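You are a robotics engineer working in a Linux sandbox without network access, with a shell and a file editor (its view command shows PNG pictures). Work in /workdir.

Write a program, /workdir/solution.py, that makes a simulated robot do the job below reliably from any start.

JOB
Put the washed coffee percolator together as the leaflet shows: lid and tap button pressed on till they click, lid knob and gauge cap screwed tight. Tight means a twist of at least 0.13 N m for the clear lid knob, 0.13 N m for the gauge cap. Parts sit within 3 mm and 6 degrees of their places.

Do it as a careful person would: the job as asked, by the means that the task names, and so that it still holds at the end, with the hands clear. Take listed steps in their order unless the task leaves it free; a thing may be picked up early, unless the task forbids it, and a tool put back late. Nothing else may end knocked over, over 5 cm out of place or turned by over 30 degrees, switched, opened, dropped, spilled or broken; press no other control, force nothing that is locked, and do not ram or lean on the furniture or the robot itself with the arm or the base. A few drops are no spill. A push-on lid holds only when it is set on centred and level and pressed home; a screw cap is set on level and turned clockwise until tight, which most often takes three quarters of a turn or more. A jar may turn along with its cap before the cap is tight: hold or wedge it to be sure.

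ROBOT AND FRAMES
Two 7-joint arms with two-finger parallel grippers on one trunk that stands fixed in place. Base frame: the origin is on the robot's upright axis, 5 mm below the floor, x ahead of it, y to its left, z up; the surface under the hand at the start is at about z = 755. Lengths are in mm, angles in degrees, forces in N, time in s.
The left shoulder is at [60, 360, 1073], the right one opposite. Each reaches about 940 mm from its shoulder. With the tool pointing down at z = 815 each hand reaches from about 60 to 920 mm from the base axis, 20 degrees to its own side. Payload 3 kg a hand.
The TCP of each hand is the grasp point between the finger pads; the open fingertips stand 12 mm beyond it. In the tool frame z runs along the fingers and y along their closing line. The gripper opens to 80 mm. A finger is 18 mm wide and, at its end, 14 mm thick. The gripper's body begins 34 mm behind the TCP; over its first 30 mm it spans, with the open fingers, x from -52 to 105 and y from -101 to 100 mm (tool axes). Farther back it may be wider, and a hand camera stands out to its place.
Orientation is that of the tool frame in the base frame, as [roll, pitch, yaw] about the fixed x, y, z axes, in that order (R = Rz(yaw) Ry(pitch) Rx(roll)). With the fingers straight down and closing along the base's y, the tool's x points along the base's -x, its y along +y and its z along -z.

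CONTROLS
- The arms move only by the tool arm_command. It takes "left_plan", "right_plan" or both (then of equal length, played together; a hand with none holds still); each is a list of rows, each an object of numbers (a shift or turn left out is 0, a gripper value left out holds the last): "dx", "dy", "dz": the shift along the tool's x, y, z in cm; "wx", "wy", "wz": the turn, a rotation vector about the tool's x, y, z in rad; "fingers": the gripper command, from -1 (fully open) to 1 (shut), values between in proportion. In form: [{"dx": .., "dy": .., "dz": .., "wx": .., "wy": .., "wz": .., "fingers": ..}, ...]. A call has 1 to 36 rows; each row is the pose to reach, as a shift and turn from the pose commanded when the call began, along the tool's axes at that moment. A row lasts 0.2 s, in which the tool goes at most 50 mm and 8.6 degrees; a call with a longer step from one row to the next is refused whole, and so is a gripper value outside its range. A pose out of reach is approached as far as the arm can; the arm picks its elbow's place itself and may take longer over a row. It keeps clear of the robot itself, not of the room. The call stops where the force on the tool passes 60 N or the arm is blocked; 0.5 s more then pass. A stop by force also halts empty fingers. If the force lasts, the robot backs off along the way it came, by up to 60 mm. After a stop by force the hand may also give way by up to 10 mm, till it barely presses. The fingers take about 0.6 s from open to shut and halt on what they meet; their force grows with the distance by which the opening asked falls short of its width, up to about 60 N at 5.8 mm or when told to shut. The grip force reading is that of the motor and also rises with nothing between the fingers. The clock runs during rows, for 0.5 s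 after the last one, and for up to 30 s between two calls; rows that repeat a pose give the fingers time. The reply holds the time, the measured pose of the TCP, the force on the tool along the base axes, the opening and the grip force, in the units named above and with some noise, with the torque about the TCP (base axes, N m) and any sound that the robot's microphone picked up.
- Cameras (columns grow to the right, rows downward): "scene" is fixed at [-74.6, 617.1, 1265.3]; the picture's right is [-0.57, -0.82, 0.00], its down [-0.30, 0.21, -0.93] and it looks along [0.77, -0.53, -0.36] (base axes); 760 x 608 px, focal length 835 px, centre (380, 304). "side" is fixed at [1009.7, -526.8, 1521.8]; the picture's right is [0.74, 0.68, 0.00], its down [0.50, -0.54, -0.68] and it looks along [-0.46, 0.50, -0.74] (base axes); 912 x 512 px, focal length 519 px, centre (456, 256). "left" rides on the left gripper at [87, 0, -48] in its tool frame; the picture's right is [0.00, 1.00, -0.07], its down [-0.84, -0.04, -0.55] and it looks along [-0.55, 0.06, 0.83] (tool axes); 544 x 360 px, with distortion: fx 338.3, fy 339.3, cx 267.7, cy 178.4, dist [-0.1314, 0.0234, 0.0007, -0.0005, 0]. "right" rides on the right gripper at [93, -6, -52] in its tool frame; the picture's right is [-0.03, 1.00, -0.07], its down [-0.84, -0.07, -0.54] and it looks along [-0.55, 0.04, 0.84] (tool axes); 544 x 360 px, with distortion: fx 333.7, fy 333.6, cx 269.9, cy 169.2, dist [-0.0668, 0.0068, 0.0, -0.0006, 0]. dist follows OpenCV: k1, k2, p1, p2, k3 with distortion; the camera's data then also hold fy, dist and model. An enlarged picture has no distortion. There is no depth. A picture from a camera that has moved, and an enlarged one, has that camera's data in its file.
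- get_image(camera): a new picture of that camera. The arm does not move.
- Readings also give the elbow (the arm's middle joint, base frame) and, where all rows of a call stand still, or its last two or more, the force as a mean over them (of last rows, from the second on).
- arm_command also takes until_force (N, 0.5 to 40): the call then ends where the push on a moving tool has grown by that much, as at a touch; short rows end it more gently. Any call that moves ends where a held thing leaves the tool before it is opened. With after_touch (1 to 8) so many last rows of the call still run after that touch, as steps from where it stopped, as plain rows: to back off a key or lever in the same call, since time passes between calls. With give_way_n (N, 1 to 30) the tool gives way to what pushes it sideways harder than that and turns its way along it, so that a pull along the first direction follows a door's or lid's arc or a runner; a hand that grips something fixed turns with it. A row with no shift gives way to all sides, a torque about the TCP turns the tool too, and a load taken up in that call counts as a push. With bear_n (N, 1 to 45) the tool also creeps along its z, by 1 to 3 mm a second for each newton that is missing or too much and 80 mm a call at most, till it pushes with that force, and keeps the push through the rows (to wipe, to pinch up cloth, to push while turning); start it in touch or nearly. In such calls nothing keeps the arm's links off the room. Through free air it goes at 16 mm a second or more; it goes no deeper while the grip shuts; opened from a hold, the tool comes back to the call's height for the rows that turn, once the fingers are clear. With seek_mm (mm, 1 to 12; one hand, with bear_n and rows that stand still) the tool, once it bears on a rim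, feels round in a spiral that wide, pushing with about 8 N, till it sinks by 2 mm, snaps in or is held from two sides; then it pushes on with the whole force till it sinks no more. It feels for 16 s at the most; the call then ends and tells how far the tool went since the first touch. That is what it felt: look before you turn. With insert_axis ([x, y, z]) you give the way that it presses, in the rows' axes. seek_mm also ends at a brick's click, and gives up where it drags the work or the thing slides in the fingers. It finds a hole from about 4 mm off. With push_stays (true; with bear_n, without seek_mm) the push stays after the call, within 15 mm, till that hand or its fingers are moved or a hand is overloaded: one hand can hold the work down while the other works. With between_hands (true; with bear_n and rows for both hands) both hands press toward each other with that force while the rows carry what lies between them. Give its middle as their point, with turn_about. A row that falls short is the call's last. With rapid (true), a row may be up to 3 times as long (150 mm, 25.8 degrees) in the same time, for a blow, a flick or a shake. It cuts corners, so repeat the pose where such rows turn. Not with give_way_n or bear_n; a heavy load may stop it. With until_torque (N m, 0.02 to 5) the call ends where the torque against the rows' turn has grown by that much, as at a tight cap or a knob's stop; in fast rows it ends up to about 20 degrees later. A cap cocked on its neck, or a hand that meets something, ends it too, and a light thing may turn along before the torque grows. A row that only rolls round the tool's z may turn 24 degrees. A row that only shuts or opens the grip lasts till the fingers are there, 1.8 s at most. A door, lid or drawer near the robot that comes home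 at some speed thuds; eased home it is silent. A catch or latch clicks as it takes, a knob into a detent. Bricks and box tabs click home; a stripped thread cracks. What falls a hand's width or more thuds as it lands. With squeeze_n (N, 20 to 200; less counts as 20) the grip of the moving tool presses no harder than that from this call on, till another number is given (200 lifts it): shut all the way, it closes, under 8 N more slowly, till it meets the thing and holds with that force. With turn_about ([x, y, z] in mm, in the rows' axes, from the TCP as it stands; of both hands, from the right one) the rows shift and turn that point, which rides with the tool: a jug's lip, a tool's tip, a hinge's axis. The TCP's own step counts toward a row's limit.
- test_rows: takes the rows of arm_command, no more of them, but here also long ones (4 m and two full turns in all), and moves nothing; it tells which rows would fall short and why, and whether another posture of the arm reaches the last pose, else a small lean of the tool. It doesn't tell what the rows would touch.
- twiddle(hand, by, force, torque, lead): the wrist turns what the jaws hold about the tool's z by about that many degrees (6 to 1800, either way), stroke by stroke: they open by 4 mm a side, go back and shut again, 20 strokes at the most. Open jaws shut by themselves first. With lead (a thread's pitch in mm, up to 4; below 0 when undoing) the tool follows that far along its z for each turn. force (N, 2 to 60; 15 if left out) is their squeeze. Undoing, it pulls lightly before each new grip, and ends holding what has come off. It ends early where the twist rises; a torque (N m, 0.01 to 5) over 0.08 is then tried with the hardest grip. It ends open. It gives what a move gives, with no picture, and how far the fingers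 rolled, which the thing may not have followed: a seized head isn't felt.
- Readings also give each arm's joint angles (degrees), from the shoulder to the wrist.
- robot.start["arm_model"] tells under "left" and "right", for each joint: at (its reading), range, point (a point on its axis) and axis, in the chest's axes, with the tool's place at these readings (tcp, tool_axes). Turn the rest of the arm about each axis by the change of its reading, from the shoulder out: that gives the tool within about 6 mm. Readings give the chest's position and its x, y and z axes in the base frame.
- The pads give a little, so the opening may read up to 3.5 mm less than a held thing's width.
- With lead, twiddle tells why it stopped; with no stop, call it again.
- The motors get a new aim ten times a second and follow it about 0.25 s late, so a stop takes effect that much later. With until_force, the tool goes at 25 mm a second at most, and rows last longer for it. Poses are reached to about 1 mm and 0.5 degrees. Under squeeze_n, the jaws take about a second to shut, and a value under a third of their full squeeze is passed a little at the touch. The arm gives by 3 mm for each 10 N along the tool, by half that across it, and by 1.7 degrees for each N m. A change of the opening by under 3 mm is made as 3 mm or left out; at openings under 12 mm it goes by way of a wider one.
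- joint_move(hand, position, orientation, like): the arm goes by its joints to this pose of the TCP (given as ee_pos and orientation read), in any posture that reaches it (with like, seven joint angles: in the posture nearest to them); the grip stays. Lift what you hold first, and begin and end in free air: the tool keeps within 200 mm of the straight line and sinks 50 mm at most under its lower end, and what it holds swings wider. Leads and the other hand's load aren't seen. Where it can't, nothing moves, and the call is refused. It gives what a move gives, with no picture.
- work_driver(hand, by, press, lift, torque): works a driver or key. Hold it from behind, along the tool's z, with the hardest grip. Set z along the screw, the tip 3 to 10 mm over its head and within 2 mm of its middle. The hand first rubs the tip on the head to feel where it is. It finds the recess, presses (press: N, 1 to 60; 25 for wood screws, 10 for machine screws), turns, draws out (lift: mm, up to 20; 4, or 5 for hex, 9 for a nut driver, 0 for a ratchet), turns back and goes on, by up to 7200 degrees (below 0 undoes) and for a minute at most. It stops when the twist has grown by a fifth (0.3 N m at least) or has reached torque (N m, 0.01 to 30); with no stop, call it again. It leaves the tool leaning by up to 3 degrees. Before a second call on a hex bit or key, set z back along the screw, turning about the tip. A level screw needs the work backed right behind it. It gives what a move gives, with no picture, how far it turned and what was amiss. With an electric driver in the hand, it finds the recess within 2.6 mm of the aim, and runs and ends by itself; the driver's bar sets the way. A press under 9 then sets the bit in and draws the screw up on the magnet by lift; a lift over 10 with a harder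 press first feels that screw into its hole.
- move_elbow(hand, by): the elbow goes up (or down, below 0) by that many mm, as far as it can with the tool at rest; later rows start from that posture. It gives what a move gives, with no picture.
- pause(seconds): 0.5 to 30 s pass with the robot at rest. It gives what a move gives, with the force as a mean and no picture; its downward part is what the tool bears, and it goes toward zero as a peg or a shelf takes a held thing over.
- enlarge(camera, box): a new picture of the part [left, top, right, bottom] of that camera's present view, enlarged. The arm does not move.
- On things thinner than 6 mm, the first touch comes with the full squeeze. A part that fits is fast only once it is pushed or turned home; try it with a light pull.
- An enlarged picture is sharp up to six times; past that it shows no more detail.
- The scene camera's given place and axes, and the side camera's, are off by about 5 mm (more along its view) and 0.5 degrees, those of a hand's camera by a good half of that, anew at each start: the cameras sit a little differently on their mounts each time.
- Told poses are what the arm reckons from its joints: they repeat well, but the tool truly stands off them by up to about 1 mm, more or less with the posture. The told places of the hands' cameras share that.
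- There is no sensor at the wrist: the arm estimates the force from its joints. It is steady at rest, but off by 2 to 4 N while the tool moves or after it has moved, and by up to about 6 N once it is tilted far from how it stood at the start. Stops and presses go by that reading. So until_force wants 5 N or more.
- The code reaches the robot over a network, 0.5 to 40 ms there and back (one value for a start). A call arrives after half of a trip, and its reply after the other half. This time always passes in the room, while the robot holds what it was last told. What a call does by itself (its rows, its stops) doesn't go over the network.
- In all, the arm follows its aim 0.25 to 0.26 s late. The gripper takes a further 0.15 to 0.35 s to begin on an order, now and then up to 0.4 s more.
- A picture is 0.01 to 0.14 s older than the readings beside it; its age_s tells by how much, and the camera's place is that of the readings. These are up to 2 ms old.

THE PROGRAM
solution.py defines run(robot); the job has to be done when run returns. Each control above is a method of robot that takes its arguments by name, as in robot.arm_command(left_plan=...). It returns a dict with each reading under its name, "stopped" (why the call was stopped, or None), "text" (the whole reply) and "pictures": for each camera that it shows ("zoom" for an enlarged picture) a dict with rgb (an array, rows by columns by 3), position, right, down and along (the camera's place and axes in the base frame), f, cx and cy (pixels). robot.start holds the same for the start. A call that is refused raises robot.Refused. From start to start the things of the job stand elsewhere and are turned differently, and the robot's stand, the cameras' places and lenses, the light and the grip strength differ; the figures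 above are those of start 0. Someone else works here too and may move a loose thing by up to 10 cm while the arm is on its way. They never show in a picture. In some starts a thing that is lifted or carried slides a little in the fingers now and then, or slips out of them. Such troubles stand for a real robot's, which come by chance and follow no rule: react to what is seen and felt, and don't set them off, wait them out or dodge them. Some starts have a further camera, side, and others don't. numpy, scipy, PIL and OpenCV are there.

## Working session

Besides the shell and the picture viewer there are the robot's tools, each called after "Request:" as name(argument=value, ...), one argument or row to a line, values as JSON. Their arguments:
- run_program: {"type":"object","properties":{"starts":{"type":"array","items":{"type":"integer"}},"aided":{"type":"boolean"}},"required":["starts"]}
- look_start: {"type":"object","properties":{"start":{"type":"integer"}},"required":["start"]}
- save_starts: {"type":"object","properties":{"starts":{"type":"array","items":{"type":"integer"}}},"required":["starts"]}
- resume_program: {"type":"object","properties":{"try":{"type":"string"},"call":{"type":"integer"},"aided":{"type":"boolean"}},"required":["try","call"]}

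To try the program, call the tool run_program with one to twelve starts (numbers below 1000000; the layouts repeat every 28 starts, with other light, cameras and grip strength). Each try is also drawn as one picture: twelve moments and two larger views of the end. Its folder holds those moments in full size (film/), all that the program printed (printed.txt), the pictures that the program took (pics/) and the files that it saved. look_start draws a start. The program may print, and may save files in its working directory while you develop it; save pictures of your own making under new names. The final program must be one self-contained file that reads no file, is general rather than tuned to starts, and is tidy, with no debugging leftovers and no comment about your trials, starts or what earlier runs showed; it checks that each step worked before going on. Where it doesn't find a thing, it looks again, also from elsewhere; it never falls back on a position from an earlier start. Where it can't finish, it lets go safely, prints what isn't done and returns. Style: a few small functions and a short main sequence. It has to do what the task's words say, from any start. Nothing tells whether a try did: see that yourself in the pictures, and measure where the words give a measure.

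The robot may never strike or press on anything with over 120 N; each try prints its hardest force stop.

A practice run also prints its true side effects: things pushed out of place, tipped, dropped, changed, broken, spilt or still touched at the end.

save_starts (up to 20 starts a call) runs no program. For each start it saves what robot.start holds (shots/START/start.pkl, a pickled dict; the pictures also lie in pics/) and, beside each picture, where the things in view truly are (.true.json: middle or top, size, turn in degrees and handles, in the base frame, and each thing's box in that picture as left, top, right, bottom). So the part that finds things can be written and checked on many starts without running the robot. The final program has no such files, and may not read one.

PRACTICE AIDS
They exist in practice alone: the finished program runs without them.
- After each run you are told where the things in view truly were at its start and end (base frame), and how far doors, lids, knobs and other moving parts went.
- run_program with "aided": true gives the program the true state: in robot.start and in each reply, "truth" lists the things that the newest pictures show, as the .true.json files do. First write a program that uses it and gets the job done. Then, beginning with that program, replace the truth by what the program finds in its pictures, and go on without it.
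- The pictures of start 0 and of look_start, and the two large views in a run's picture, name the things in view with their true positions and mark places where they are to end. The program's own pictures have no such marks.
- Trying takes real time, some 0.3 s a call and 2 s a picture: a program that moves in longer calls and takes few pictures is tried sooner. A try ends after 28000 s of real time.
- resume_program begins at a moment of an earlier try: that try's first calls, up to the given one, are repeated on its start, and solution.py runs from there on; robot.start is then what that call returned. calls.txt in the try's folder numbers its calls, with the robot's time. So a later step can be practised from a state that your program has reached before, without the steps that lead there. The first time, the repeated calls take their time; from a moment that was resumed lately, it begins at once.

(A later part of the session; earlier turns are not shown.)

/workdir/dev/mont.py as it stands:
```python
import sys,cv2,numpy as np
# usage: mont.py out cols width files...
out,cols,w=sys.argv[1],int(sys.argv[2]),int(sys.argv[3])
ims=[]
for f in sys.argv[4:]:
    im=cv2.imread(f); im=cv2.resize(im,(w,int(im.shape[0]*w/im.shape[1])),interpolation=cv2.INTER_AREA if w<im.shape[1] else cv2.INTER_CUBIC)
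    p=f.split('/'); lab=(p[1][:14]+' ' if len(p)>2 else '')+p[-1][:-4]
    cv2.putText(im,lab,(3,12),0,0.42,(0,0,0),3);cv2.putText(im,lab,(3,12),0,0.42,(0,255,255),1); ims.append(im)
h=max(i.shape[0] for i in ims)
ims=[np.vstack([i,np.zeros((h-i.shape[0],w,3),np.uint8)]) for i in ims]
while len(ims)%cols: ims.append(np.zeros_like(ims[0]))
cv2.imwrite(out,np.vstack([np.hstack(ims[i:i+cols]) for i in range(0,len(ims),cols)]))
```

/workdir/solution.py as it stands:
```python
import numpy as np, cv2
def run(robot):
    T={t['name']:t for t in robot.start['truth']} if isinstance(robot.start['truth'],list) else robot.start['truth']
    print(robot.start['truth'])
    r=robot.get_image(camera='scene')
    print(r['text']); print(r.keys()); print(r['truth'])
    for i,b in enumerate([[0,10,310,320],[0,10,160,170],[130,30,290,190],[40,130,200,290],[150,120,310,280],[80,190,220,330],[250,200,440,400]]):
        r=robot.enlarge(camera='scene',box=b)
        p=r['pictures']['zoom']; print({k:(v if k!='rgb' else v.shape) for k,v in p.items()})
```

View /workdir/dev/m.png

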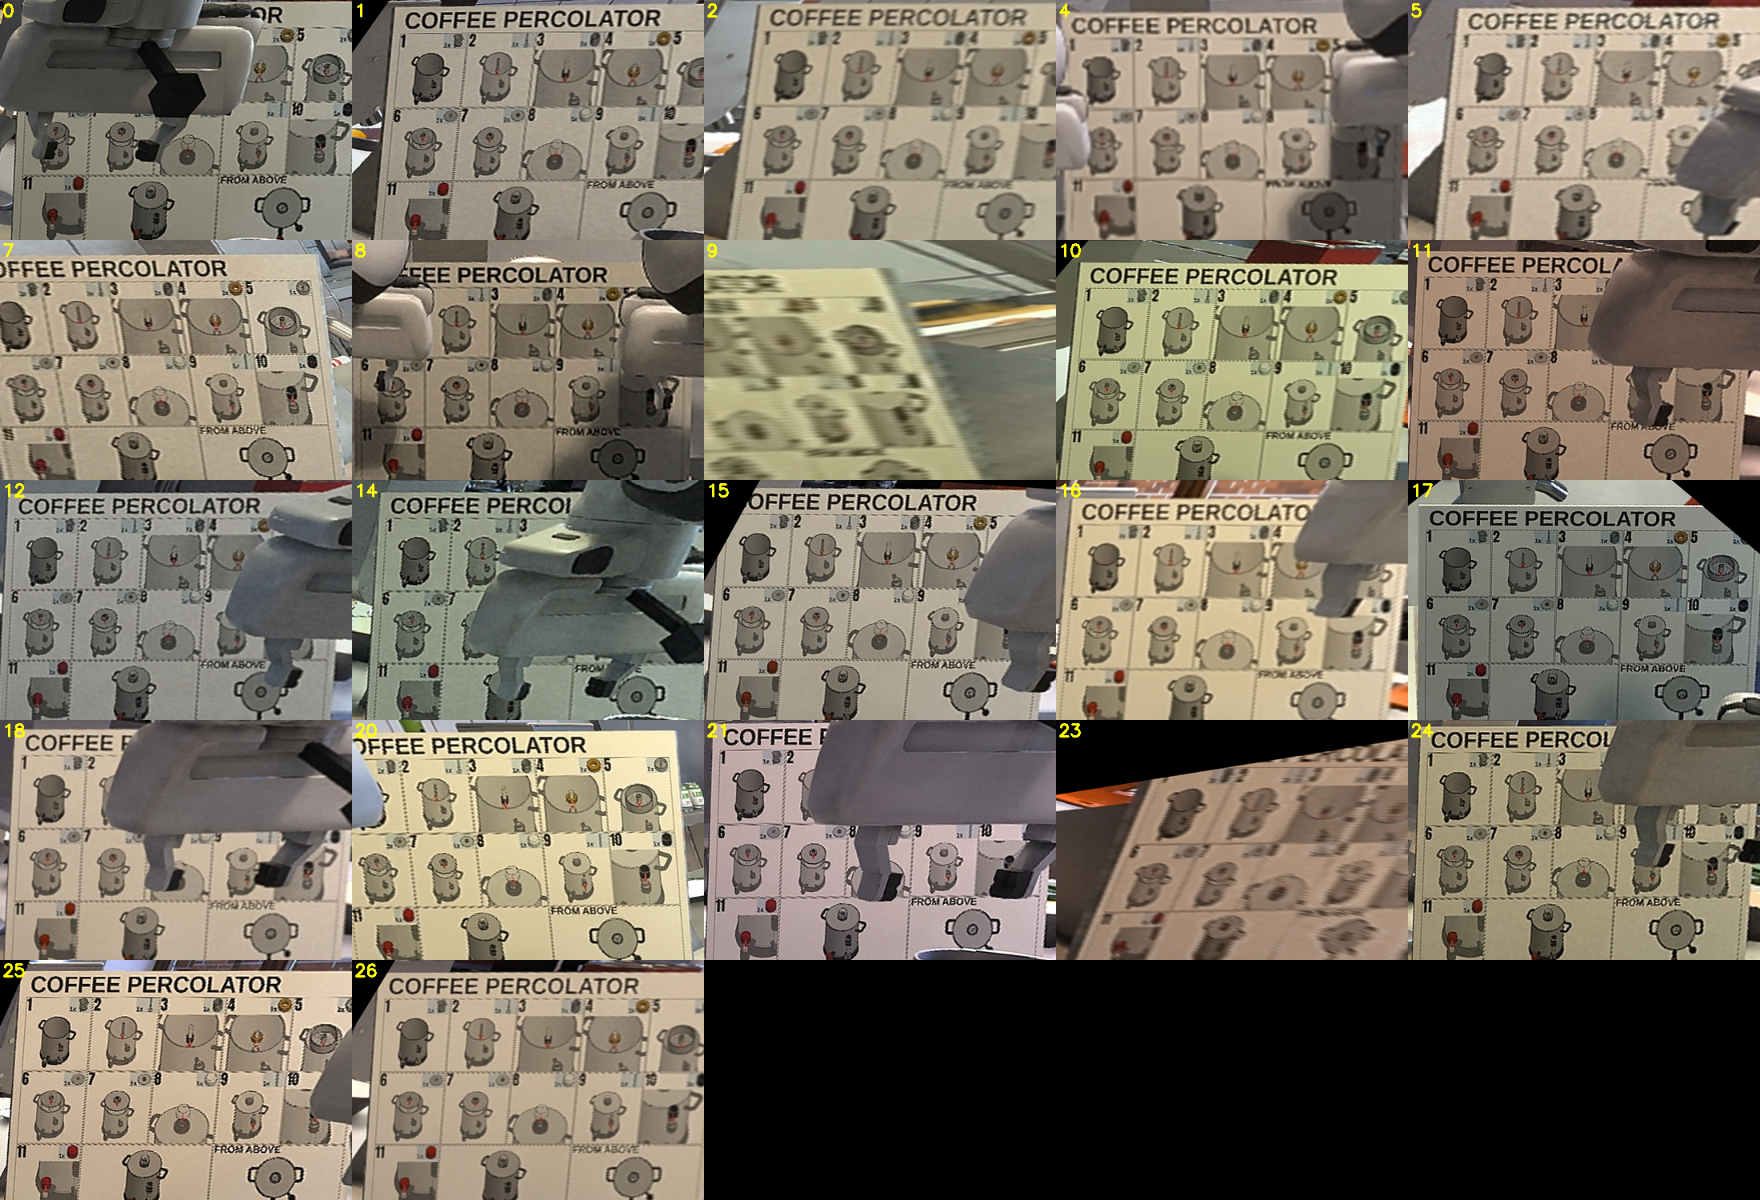

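```bash
cd /workdir; python3 dev/mont.py dev/m.png 3 640 shots/{12,24,15,16,8,19}/pics/000_scene.png
```

```text
(no output)
```

View /workdir/dev/m.png

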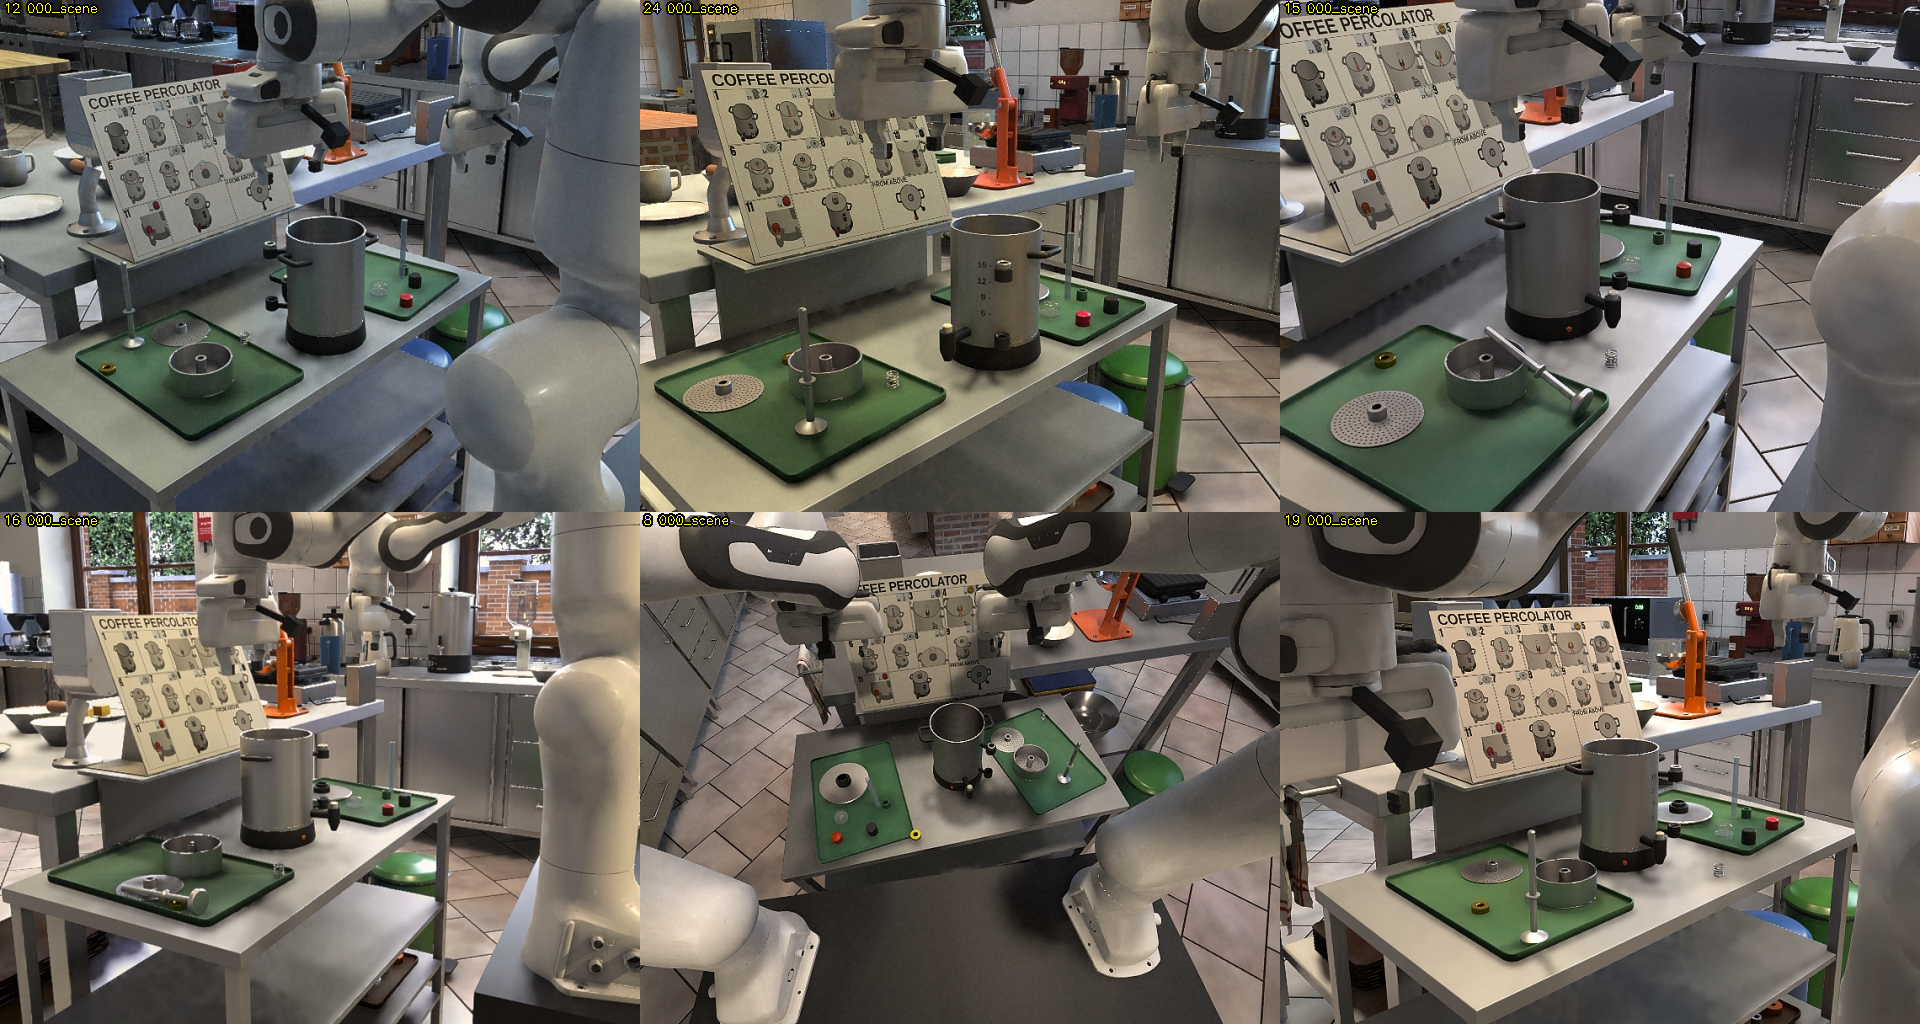

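Request:
look_start(
  start=24,
)

```text
t: 0.0
left_ee_pos: [660.5, 133.3, 1087.8]
left_orientation: [180.0, 0.0, 180.0]
left_force: [0.0, 0.0, 0.0]
left_ft_torque: [0.0, 0.0, 0.0]
left_gripper_width: 80.1
left_grasp_force: 0.1
left_joint angles: [14.0, 16.0, 7.5, 95.0, -2.2, 69.2, 22.1]
left_elbow: [217.9, 308.9, 1354.0]
right_ee_pos: [509.6, -326.2, 1043.0]
right_orientation: [180.0, 0.0, 179.9]
right_force: [0.0, 0.0, 0.0]
right_ft_torque: [0.0, 0.0, 0.0]
right_gripper_width: 80.1
right_grasp_force: 0.1
right_joint angles: [0.2, -14.7, 4.0, 139.2, 1.2, 55.5, 3.4]
right_elbow: [58.9, -354.0, 1400.1]
chest position: [0.1, -0.3, 1072.9]
chest axes: [[1.0, -0.0001, 0.0], [0.0001, 1.0, 0.0], [0.0, 0.0, 1.0]]
pictures: runs/004_start24/pics/000_scene.png, runs/004_start24/pics/000_right.png, runs/004_start24/pics/000_left.png, runs/004_start24/pics/000_side.png
```

```bash
cd /workdir; python3 dev/mont.py dev/m.png 2 800 runs/004_start24/pics/000_{scene,side,left,right}.png
```

```text
(no output)
```

View /workdir/dev/m.png

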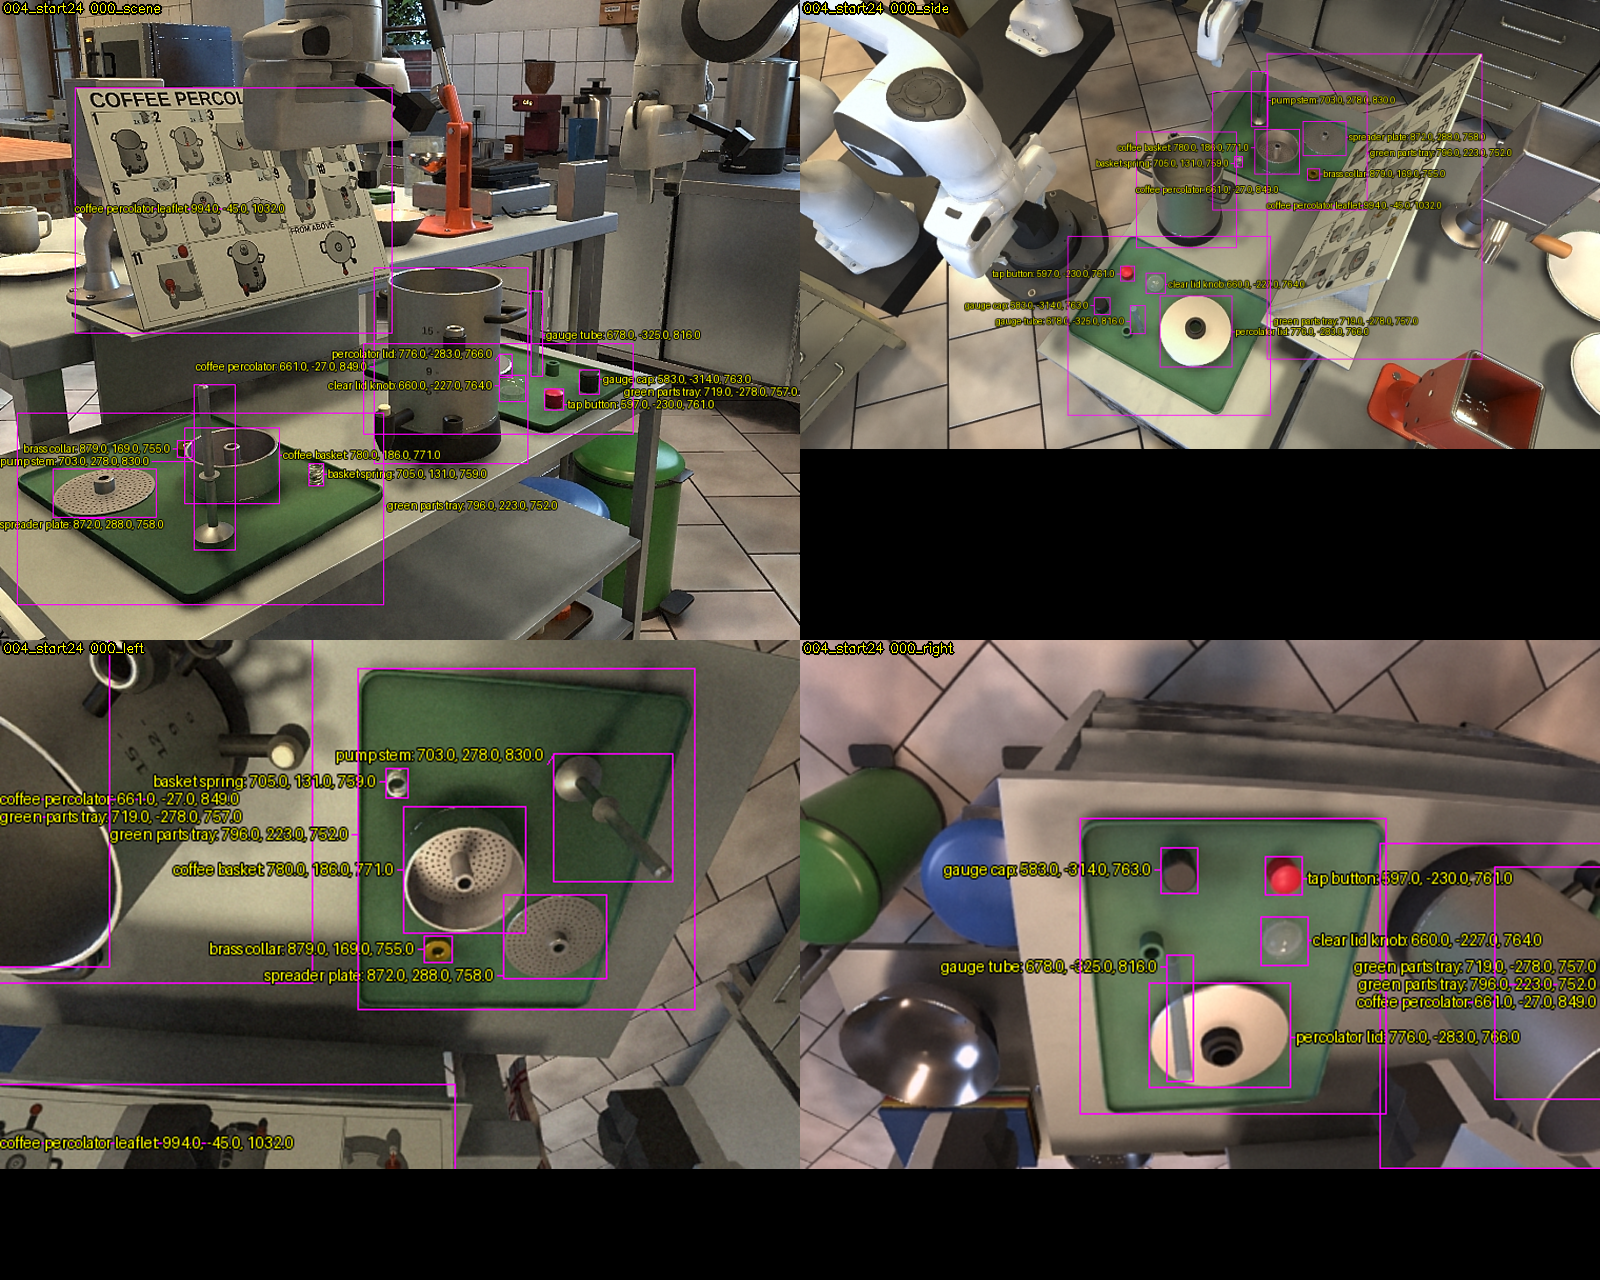

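```bash
cd /workdir; cat > dev/lib0.py <<'E'
import numpy as np, cv2, pickle, time
from scipy.spatial.transform import Rotation as Rot
UP=np.array([0,0,1.])
def attitude(yaw,lean=0.):
    return Rot.from_euler('ZY',[yaw,-lean],degrees=True).as_matrix()@np.diag([-1.,1,-1])
TRUTH={}
def note(r):
    for t in r.get('truth') or []: TRUTH[t['name']]=t
SHOTS=[]
class Hand:
    def __init__(s,robot,side):
        s.robot,s.side=robot,side; s.read(robot.start)
        p=robot.start['pictures'][side]; s.lens=p
        s.cp=s.R.T@(p['position']-s.p); s.cR=s.R.T@np.column_stack([p['right'],p['down'],p['along']])
    def read(s,r):
        note(r); s.r=r
        s.p=np.array(r[s.side+'_ee_pos']); s.R=Rot.from_euler('xyz',r[s.side+'_orientation'],degrees=True).as_matrix()
        s.w=r[s.side+'_gripper_width']; s.F=np.array(r[s.side+'_force']); return r
    def say(s,tag=''):
        r=s.r; extra=[l for l in r['text'].split('\n') if not l.startswith(('left_','right_','chest','t:'))]
        print(tag,'t',r['t'],s.p,r[s.side+'_orientation'],'F',s.F,'T',r[s.side+'_ft_torque'],'w',s.w,r[s.side+'_grasp_force'],r['stopped'] or '',extra)
    def rows(s,p,R,step=40,turn=7):
        d=s.R.T@(p-s.p); w=Rot.from_matrix(s.R.T@R).as_rotvec()
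        n=int(max(1,np.ceil(np.linalg.norm(d)/step),np.ceil(np.degrees(np.linalg.norm(w))/turn))); n=min(n,35)
        return [dict(zip(['dx','dy','dz','wx','wy','wz'],map(float,[*(d*k/n/10),*(w*k/n)]))) for k in range(1,n+1)]
    def cmd(s,rows,**k): return s.read(s.robot.arm_command(**{s.side+'_plan':rows},**k))
    def move(s,p,R=None,step=40,**k):
        return s.cmd(s.rows(np.array(p,float),s.R if R is None else R,step),**k)
    def grip(s,w,**k): return s.cmd([{'fingers':float(1-w/40)}],**k)
    def aim(s,P,yaw,lean,d,off=0):
        R=attitude(yaw,lean); ray=s.cR@np.array([0,np.sin(np.radians(off)),np.cos(np.radians(off))])
        return np.array(P)-R@(s.cp+d*ray),R
    def shot(s,tag,P=None,rad=None):
        if P is None: r=s.robot.get_image(camera=s.side); pic=r['pictures'][s.side]
        else:
            c=s.cR.T@(s.R.T@(np.array(P)-s.p)-s.cp); L=s.lens
            u=L['cx']+L['f']*c[0]/c[2]; v=L['cy']+L['f']*c[1]/c[2]; h=L['f']*rad/c[2]
            box=[int(max(0,u-1.5*h)),int(max(0,v-h)),int(min(544,u+1.5*h)),int(min(360,v+h))]
            r=s.robot.enlarge(camera=s.side,box=box); pic=r['pictures']['zoom']
        note(r); SHOTS.append(dict(tag=tag,side=s.side,p=s.p,R=s.R,w=s.w,pic=pic,truth=dict(TRUTH))); return pic
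def dump(): pickle.dump(SHOTS,open('shots.pkl','wb'))
E
cat > dev/e1.py <<'E'
def run(robot):
    L,Rh=Hand(robot,'left'),Hand(robot,'right')
    t=TRUTH['coffee percolator']; y=np.radians(t['yaw']); z0,z1=t['foot_top_z']
    tapdir=np.array([np.sin(y),-np.cos(y),0]); C=np.array(t['centre'])-24*tapdir; C[2]=z1
    t0=time.time()
    L.move(L.p+[0,0,40]); print(L.r['text'],L.r.keys(),L.r['pictures'].keys(),time.time()-t0)
    Rh.move([480,-380,1100])
    for yaw,lean,d in [(0,0,220),(-60,0,220),(-110,0,220),(40,0,220),(-30,-30,200),(-30,20,260),(-30,0,320)]:
        L.move(*L.aim(C,yaw,lean,d)); L.say(); L.shot('rim',C,110)
        if lean==-30: L.shot('floor',C-[0,0,170],70)
    print(time.time()-t0)
    # side views of the tap and gauge
    g=Rot.from_euler('z',45,degrees=True).apply(tapdir)
    G=C+88*g-[0,0,30]; T=C+112*tapdir; T[2]=z0+70
    for yaw,lean,d in [(-60,0,220),(-30,25,220)]:
        L.move(*L.aim(G,yaw,lean,d)); L.say(); L.shot('full'); L.shot('G',G,35); L.shot('T',T,40)
    L.move([560,160,1100],attitude(0))
    for n,rad in [('basket spring',25),('coffee basket',65),('spreader plate',65),('pump stem',95)]:
        P=TRUTH[n]['centre']; L.move(*L.aim(P,-10,5,310 if n!='pump stem' else 260)); L.say(); L.shot(n,P,rad)
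    L.move([500,350,1100],attitude(0))
    for n,rad in [('tap button',25),('gauge cap',25),('clear lid knob',30),('percolator lid',80),('gauge tube',70)]:
        P=TRUTH[n]['centre']; Rh.move(*Rh.aim(P,20,10,290)); Rh.say(); Rh.shot(n,P,rad)
    dump()
E
cat dev/lib0.py dev/e1.py > solution.py
```

```text
(no output)
```

Request:
run_program(
  starts=[24],
  aided=true,
)

```text
start 24: the program ran to its end; ended at 37 s after 45 calls; force stops 0; side effects: none; picture: runs/005_start24/film.png
truly, at the start (base frame, mm): coffee percolator middle [661.0, -27.0, 849.0], turned 178.0 degrees; pump stem middle [703.0, 278.0, 830.0], turned -41.0 degrees; basket spring middle [705.0, 131.0, 759.0], turned -95.0 degrees; brass collar middle [879.0, 169.0, 755.0], turned 75.0 degrees; coffee basket middle [780.0, 186.0, 771.0], turned -46.0 degrees; spreader plate middle [872.0, 288.0, 758.0], turned -89.0 degrees; gauge tube middle [678.0, -325.0, 816.0], turned -171.0 degrees; percolator lid middle [776.0, -283.0, 766.0], turned -55.0 degrees; clear lid knob middle [660.0, -227.0, 764.0], turned -53.0 degrees; gauge cap middle [583.0, -314.0, 763.0], turned 105.0 degrees; tap button middle [597.0, -230.0, 761.0], turned 43.0 degrees; green parts tray middle [719.0, -278.0, 757.0], turned -95.0 degrees; green parts tray middle [796.0, 223.0, 752.0], turned -94.0 degrees; coffee percolator leaflet middle [994.0, -45.0, 1032.0], turned -97.0 degrees
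truly, at the end (base frame, mm): coffee percolator middle [661.0, -27.0, 849.0], turned 178.0 degrees; pump stem middle [703.0, 278.0, 830.0], turned -41.0 degrees; basket spring middle [705.0, 131.0, 759.0], turned -95.0 degrees; brass collar middle [879.0, 169.0, 755.0], turned 75.0 degrees; coffee basket middle [780.0, 186.0, 771.0], turned -46.0 degrees; spreader plate middle [872.0, 288.0, 758.0], turned -89.0 degrees; gauge tube middle [678.0, -325.0, 816.0], turned -171.0 degrees; percolator lid middle [776.0, -283.0, 766.0], turned -55.0 degrees; clear lid knob middle [660.0, -227.0, 764.0], turned -53.0 degrees; gauge cap middle [583.0, -314.0, 763.0], turned 105.0 degrees; tap button middle [597.0, -230.0, 761.0], turned 43.0 degrees; green parts tray middle [719.0, -278.0, 757.0], turned -95.0 degrees
F [ 1.6 -1.7  0.1] T [0.32, 0.33, 0.01] w 80.1 0.0  ['left hand out of reach, approached as far as the arm can: row 4 (row 4: the arm is stretched; short by 3.0 mm and 3.0 degrees)', "left joints allow a turn about the tool's z of: [270.0, -60.0]"]
 t 16.8 [ 563.1   -6.3 1088.9] [179.8, 19.7, 150.2] F [ 0.9 -2.4 -2.8] T [0.31, -0.12, 0.09] w 80.1 0.0  ["left joints allow a turn about the tool's z of: [220.0, -110.0]"]
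 t 18.1 [ 577.3  -18.5 1167.6] [-179.8, 0.2, 149.8] F [ 0.1 -1.1 -1.8] T [0.17, 0.12, -0.09] w 80.1 0.1  ["left joints allow a turn about the tool's z of: [220.0, -110.0]"]
14.099294662475586
 t 19.7 [ 578.1   37.  1054.7] [-179.7, -0.1, 119.8] F [ 0.3 -2.3 -0.1] T [0.37, 0.2, 0.04] w 80.1 0.0  ["left joints allow a turn about the tool's z of: [210.0, -140.0]"]
 t 21.5 [ 524.    48.5 1029.9] [179.6, 25.3, 150.1] F [ 0.7 -2.4 -3.6] T [0.45, 0.0, -0.09] w 80.1 0.1  ["left joints allow a turn about the tool's z of: [210.0, -110.0]"]
 t 24.6 [605.2 136.3 956.3] [180.0, 4.8, 169.8] F [ 0.3 -1.7 -0.5] T [0.46, 0.15, 0.0] w 80.1 0.1  ["left joints allow a turn about the tool's z of: [260.0, -110.0]"]
 t 25.7 [680.6 190.3 967.6] [-179.9, 5.2, 169.8] F [ 1.2 -2.6 -1.6] T [0.31, 0.14, -0.1] w 80.1 0.1  ["left joints allow a turn about the tool's z of: [250.0, -120.0]"]
 t 27.1 [771.5 293.7 955.7] [-179.9, 5.1, 170.2] F [ 0.2 -2.1 -0.6] T [0.27, 0.1, -0.2] w 80.1 0.0  ["left joints allow a turn about the tool's z of: [230.0, -130.0]"]
 t 28.6 [633.7 280.4 988. ] [-180.0, 5.0, 169.9] F [ 1.3 -2.  -2.4] T [0.41, 0.27, -0.08] w 80.1 0.1  ["left joints allow a turn about the tool's z of: [210.0, -120.0]"]
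 t 31.8 [ 508.3 -277.2  945.8] [-179.9, 10.0, -159.9] F [-0.5 -0.3  2.3] T [0.2, -0.14, -0.16] w 80.1 0.1  ["right joints allow a turn about the tool's z of: [140.0, -200.0]"]
 t 32.9 [ 495.1 -361.2  947.1] [-180.0, 10.1, -159.9] F [0.8 2.6 0.4] T [-0.14, 0.3, -0.18] w 80.1 0.1  ["right joints allow a turn about the tool's z of: [150.0, -230.0]"]
 t 34.1 [ 572.3 -274.1  949.6] [-179.8, 9.8, -159.9] F [0.4 0.3 1.3] T [0.13, 0.14, -0.28] w 80.1 0.2  ["right joints allow a turn about the tool's z of: [130.0, -190.0]"]
 t 35.4 [ 687.5 -331.8  949.4] [179.7, 10.0, -160.3] F [0.  0.7 1.9] T [-0.06, 0.19, -0.01] w 80.1 0.0  ["right joints allow a turn about the tool's z of: [150.0, -230.0]"]
 t 37.3 [ 591.4 -370.7 1001. ] [-180.0, 10.0, -159.8] F [1.3 2.4 0.3] T [-0.07, 0.09, -0.24] w 80.1 0.0  ["right joints allow a turn about the tool's z of: [140.0, -180.0]"]
```

```bash
cd /workdir; head -24 runs/005_start24/printed.txt | cut -c1-700; ls runs/005_start24 runs/005_start24/pics | grep -v json | tr '\n' ' '; python3 dev/mont.py dev/m.png 4 480 $(ls runs/005_start24/pics/*zoom.png | head -12); python3 dev/mont.py dev/m1.png 3 600 $(ls runs/005_start24/pics/*zoom.png | tail -9)
```

```text
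t: 0.8
left_ee_pos: [660.6, 134.1, 1127.5]
left_orientation: [180.0, 0.0, 180.0]
left_force: [1.2, -0.9, -0.9]
left_ft_torque: [0.08, 0.12, -0.04]
left_gripper_width: 80.1
left_grasp_force: 0.0
left_joint angles: [14.0, 15.1, 7.6, 90.4, -2.0, 74.7, 21.9]
left_elbow: [214.0, 309.9, 1357.1]
right_ee_pos: [509.8, -326.2, 1042.8]
right_orientation: [180.0, 0.0, 179.9]
right_force: [0.0, 1.3, 0.6]
right_ft_torque: [0.01, 0.02, -0.16]
right_gripper_width: 80.1
right_grasp_force: 0.1
right_joint angles: [0.2, -14.7, 4.0, 139.2, 1.2, 55.5, 3.4]
right_elbow: [58.9, -354.0, 1400.1]
left joints allow a turn about the tool's z of: [230.0, -100.0]
chest position: [0.3, -0.3, 1072.9]
chest axes: [[1.0, 0.0, -0.0002], [0.0, 1.0, 0.0], [0.0002, 0.0, 1.0]] dict_keys(['stopped', 'text', 't', 'left_ee_pos', 'left_orientation', 'left_force', 'left_ft_torque', 'left_gripper_width', 'left_grasp_force', 'left_joint angles', 'left_elbow', 'right_ee_pos', 'right_orientation', 'right_force', 'right_ft_torque', 'right_gripper_width', 'right_grasp_force', 'right_joint angles', 'right_elbow', "left joints allow a turn about the tool's z of", 'chest position', 'chest axes', 'truth', 'pictures']) dict_keys([]) 0.4980294704437256
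 t 3.5 [ 628.9  -58.5 1085. ] [179.9, 0.0, -179.9] F [ 2.2 -0.9 -0.5] T [0.16, 0.36, -0.07] w 80.1 0.0  ["left joints allow a turn about the tool's z of: [260.0, -80.0]"]
 t 5.8 [ 638.   -27.4 1084.5] [179.9, -0.1, 119.8] F [ 2.2 -2.7 -1.9] T [0.29, 0.17, 0.07] w 80.1 0.1  ["left joints allow a turn about the tool's z of: [200.0, -150.0]"]
 t 8.0 [ 664.1  -19.8 1085.5] [-180.0, 0.4, 70.1] F [ 1.1 -2.1 -0.4] T [0.49, 0.14, -0.17] w 80.1 0.1  ["left joints allow a turn about the tool's z of: [150.0, -200.0]"]
 t 12.9 [ 641.2  -75.8 1084.4] [-179.9, 0.1, -139.8] F [ 1.5 -1.8 -1.9] T [0.3, 0.31, -0.08] w 80.1 0.1  ["left joints allow a turn about the tool's z of: [300.0, -40.0]"]
runs/005_start24: calls.txt film film.png pics printed.txt shots.pkl solution.py  runs/005_start24/pics: 000_left.png 000_right.png 000_scene.png 000_side.png 004_zoom.png 007_zoom.png 009_zoom.png 012_zoom.png 014_zoom.png 015_zoom.png 017_zoom.png 020_zoom.png 022_left.png 023_zoom.png 024_zoom.png 026_left.png 027_zoom.png 028_zoom.png 032_zoom.png 034_zoom.png 036_zoom.png 039_zoom.png 042_zoom.png 044_zoom.png 047_zoom.png 049_zoom.png 051_zoom.png 
```

View /workdir/dev/m.png

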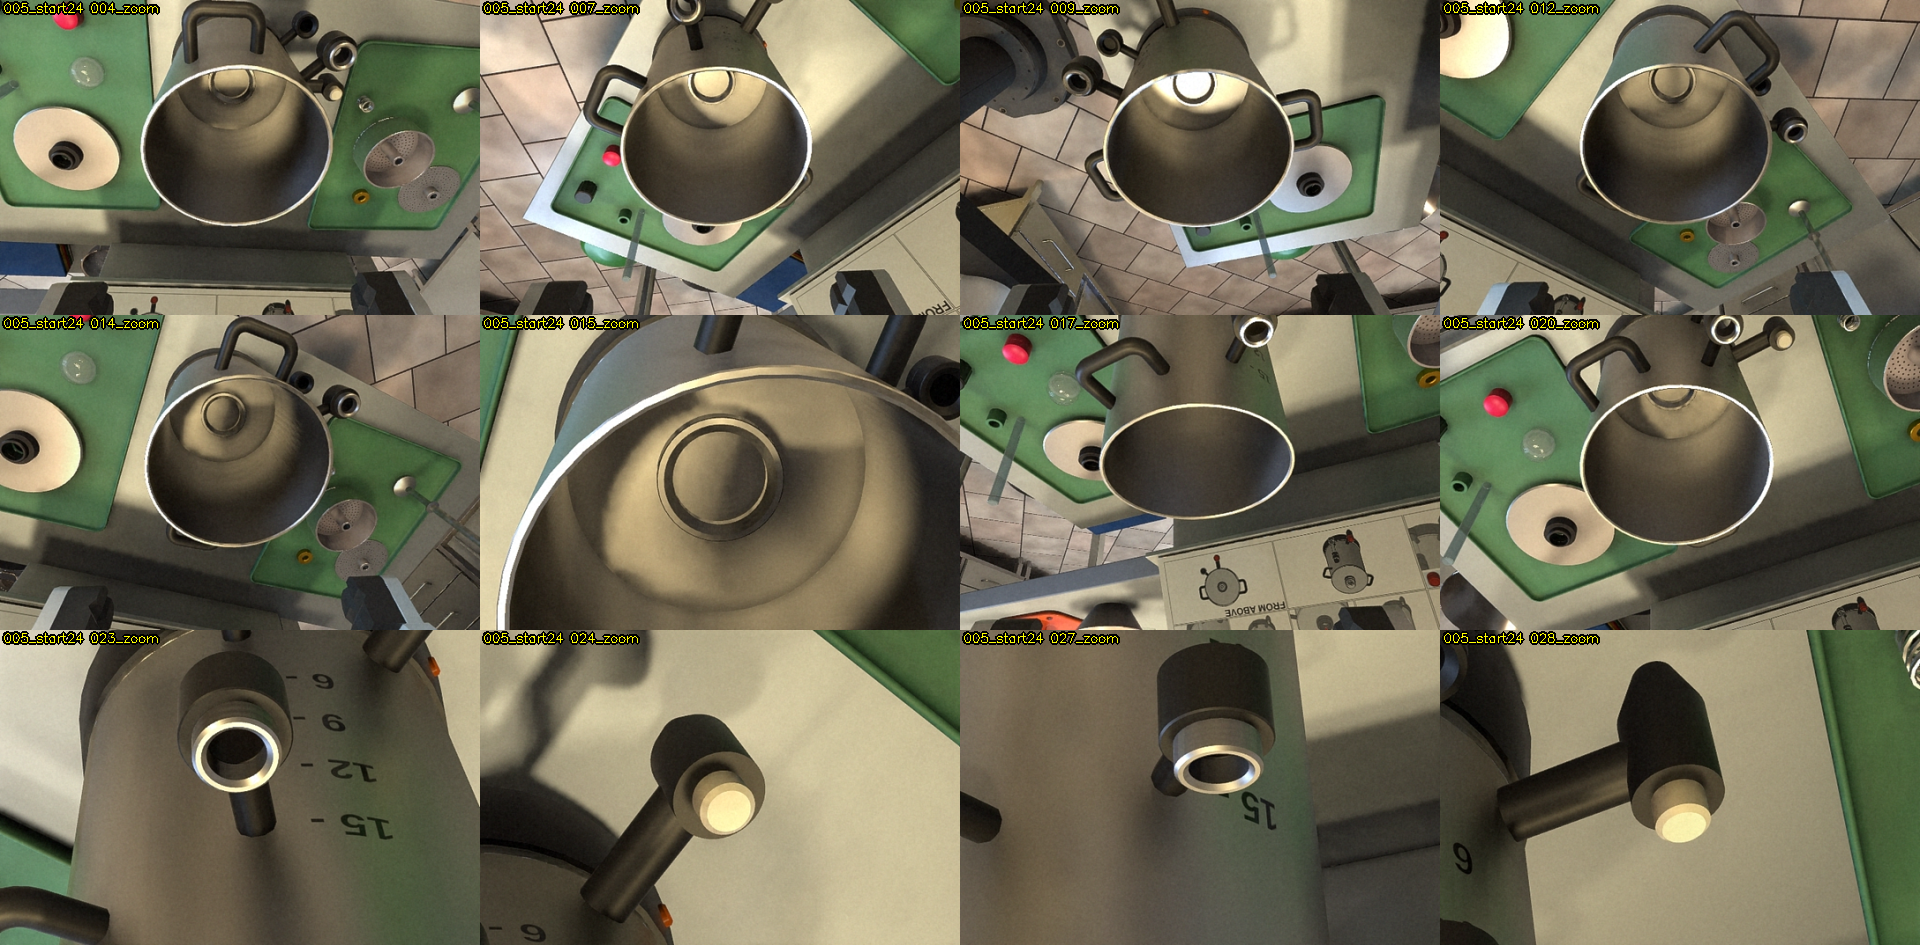

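View /workdir/dev/m1.png

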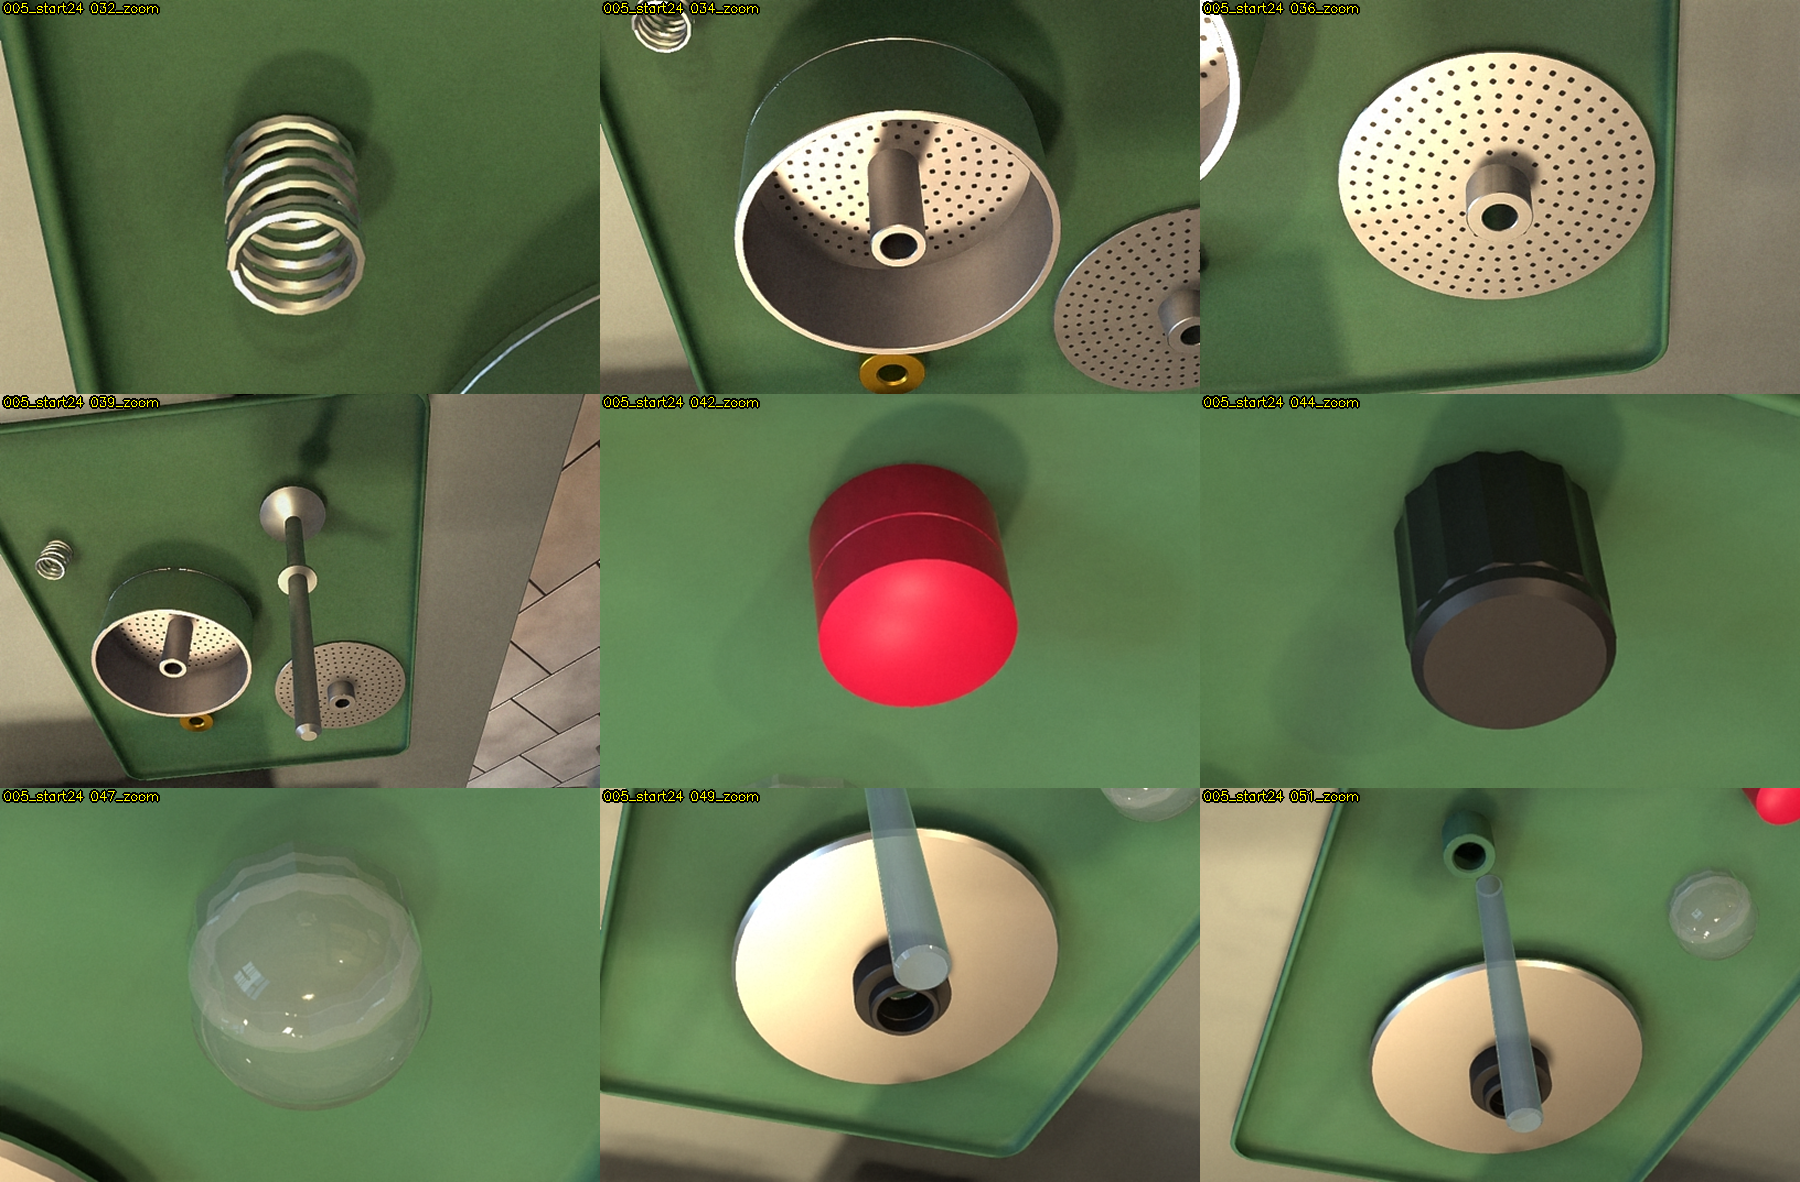

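```bash
cd /workdir; cat > dev/e2.py <<'E'
def run(robot):
    L,Rh=Hand(robot,'left'),Hand(robot,'right')
    t=TRUTH['coffee percolator']; y=np.radians(t['yaw']); z0,z1=t['foot_top_z']
    tapdir=np.array([np.sin(y),-np.cos(y),0]); C=np.array(t['centre'])-24*tapdir; C[2]=z1
    L.move([500,350,1100])
    L.shot('full'); r=robot.enlarge(camera='left',box=[0,0,544,360]); print({k:v for k,v in r['pictures']['zoom'].items() if k!='rgb'},{k:v for k,v in L.lens.items() if k!='rgb'})
    for b in ([200,300,350,400],[250,150,280,170],[100.5,100.5,150.2,300]):
        try:
            r=robot.enlarge(camera='left',box=b); print(b,r['text'],{k:v for k,v in r['pictures']['zoom'].items() if k in('f','cx','cy')},r['pictures']['zoom']['rgb'].shape)
        except robot.Refused as e: print(b,e)
    Rh.move([500,-300,1100])
    for yaw,lean,d in [(0,0,220),(60,0,220),(110,0,220),(-40,0,220),(30,-25,200),(30,20,260),(30,0,320)]:
        Rh.move(*Rh.aim(C,yaw,lean,d)); Rh.shot('rim',C,110)
    Rh.move([500,-300,1100],attitude(0))
    for n,rad in [('tap button',25),('gauge cap',25),('clear lid knob',30),('percolator lid',80),('gauge tube',70)]:
        P=TRUTH[n]['centre']; Rh.move(*Rh.aim(P,-30,0,270,-18)); Rh.shot(n,P,rad)
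        if rad==80: Rh.shot(n,P,28)
    Rh.move([450,-300,1000],attitude(0,30))
    for n,rad in [('gauge cap',25),('tap button',25),('clear lid knob',30),('percolator lid',60),('gauge tube',72)]:
        P=TRUTH[n]['centre']; Rh.move(*Rh.aim(P,0,50,220 if rad!=60 else 300,-10)); Rh.say(); Rh.shot(n,P,rad)
        if rad==60: Rh.shot(n,P,28)
    for n,rad in [('basket spring',25),('coffee basket',55),('spreader plate',55),('brass collar',20)]:
        P=TRUTH[n]['centre']; L.move(*L.aim(P,-30,8,280,-20)); L.shot(n,P,rad)
    P=TRUTH['pump stem']['centre']; L.move(*L.aim(P,-50,0,260,-10)); L.shot('pump stem',P,60)
    L.move([500,250,1020],attitude(0,30))
    for n,rad,d in [('basket spring',20,220),('coffee basket',45,300),('pump stem',88,220),('spreader plate',40,360)]:
        P=np.array(TRUTH[n]['centre']); L.move(*L.aim(P,-15,50,d,-10 if rad!=88 else 0)); L.say(); L.shot(n,P,rad)
        if rad==88:
            for dz in(-65,-15,65): L.shot(n,P+[0,0,dz],22)
        if rad==40: L.shot('brass collar',TRUTH['brass collar']['centre'],25)
    L.move([500,250,1020],attitude(0,30))
    g=Rot.from_euler('z',45,degrees=True).apply(tapdir)
    G=C+88*g-[0,0,30]; T=C+112*tapdir; T[2]=z0+70
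    L.move(*L.aim(G-[0,0,60],-20,45,240)); L.say(); L.shot('pot',C-[0,0,100],130); L.shot('G',G,30); L.shot('T',T,35); L.shot('G2',G-[0,0,110],30)
    L.move([480,250,1000],attitude(0))
    for w in (40,20,0): L.grip(w); L.say(); L.shot('full')
    dump()
E
cat dev/lib0.py dev/e2.py > solution.py
```

```text
(no output)
```

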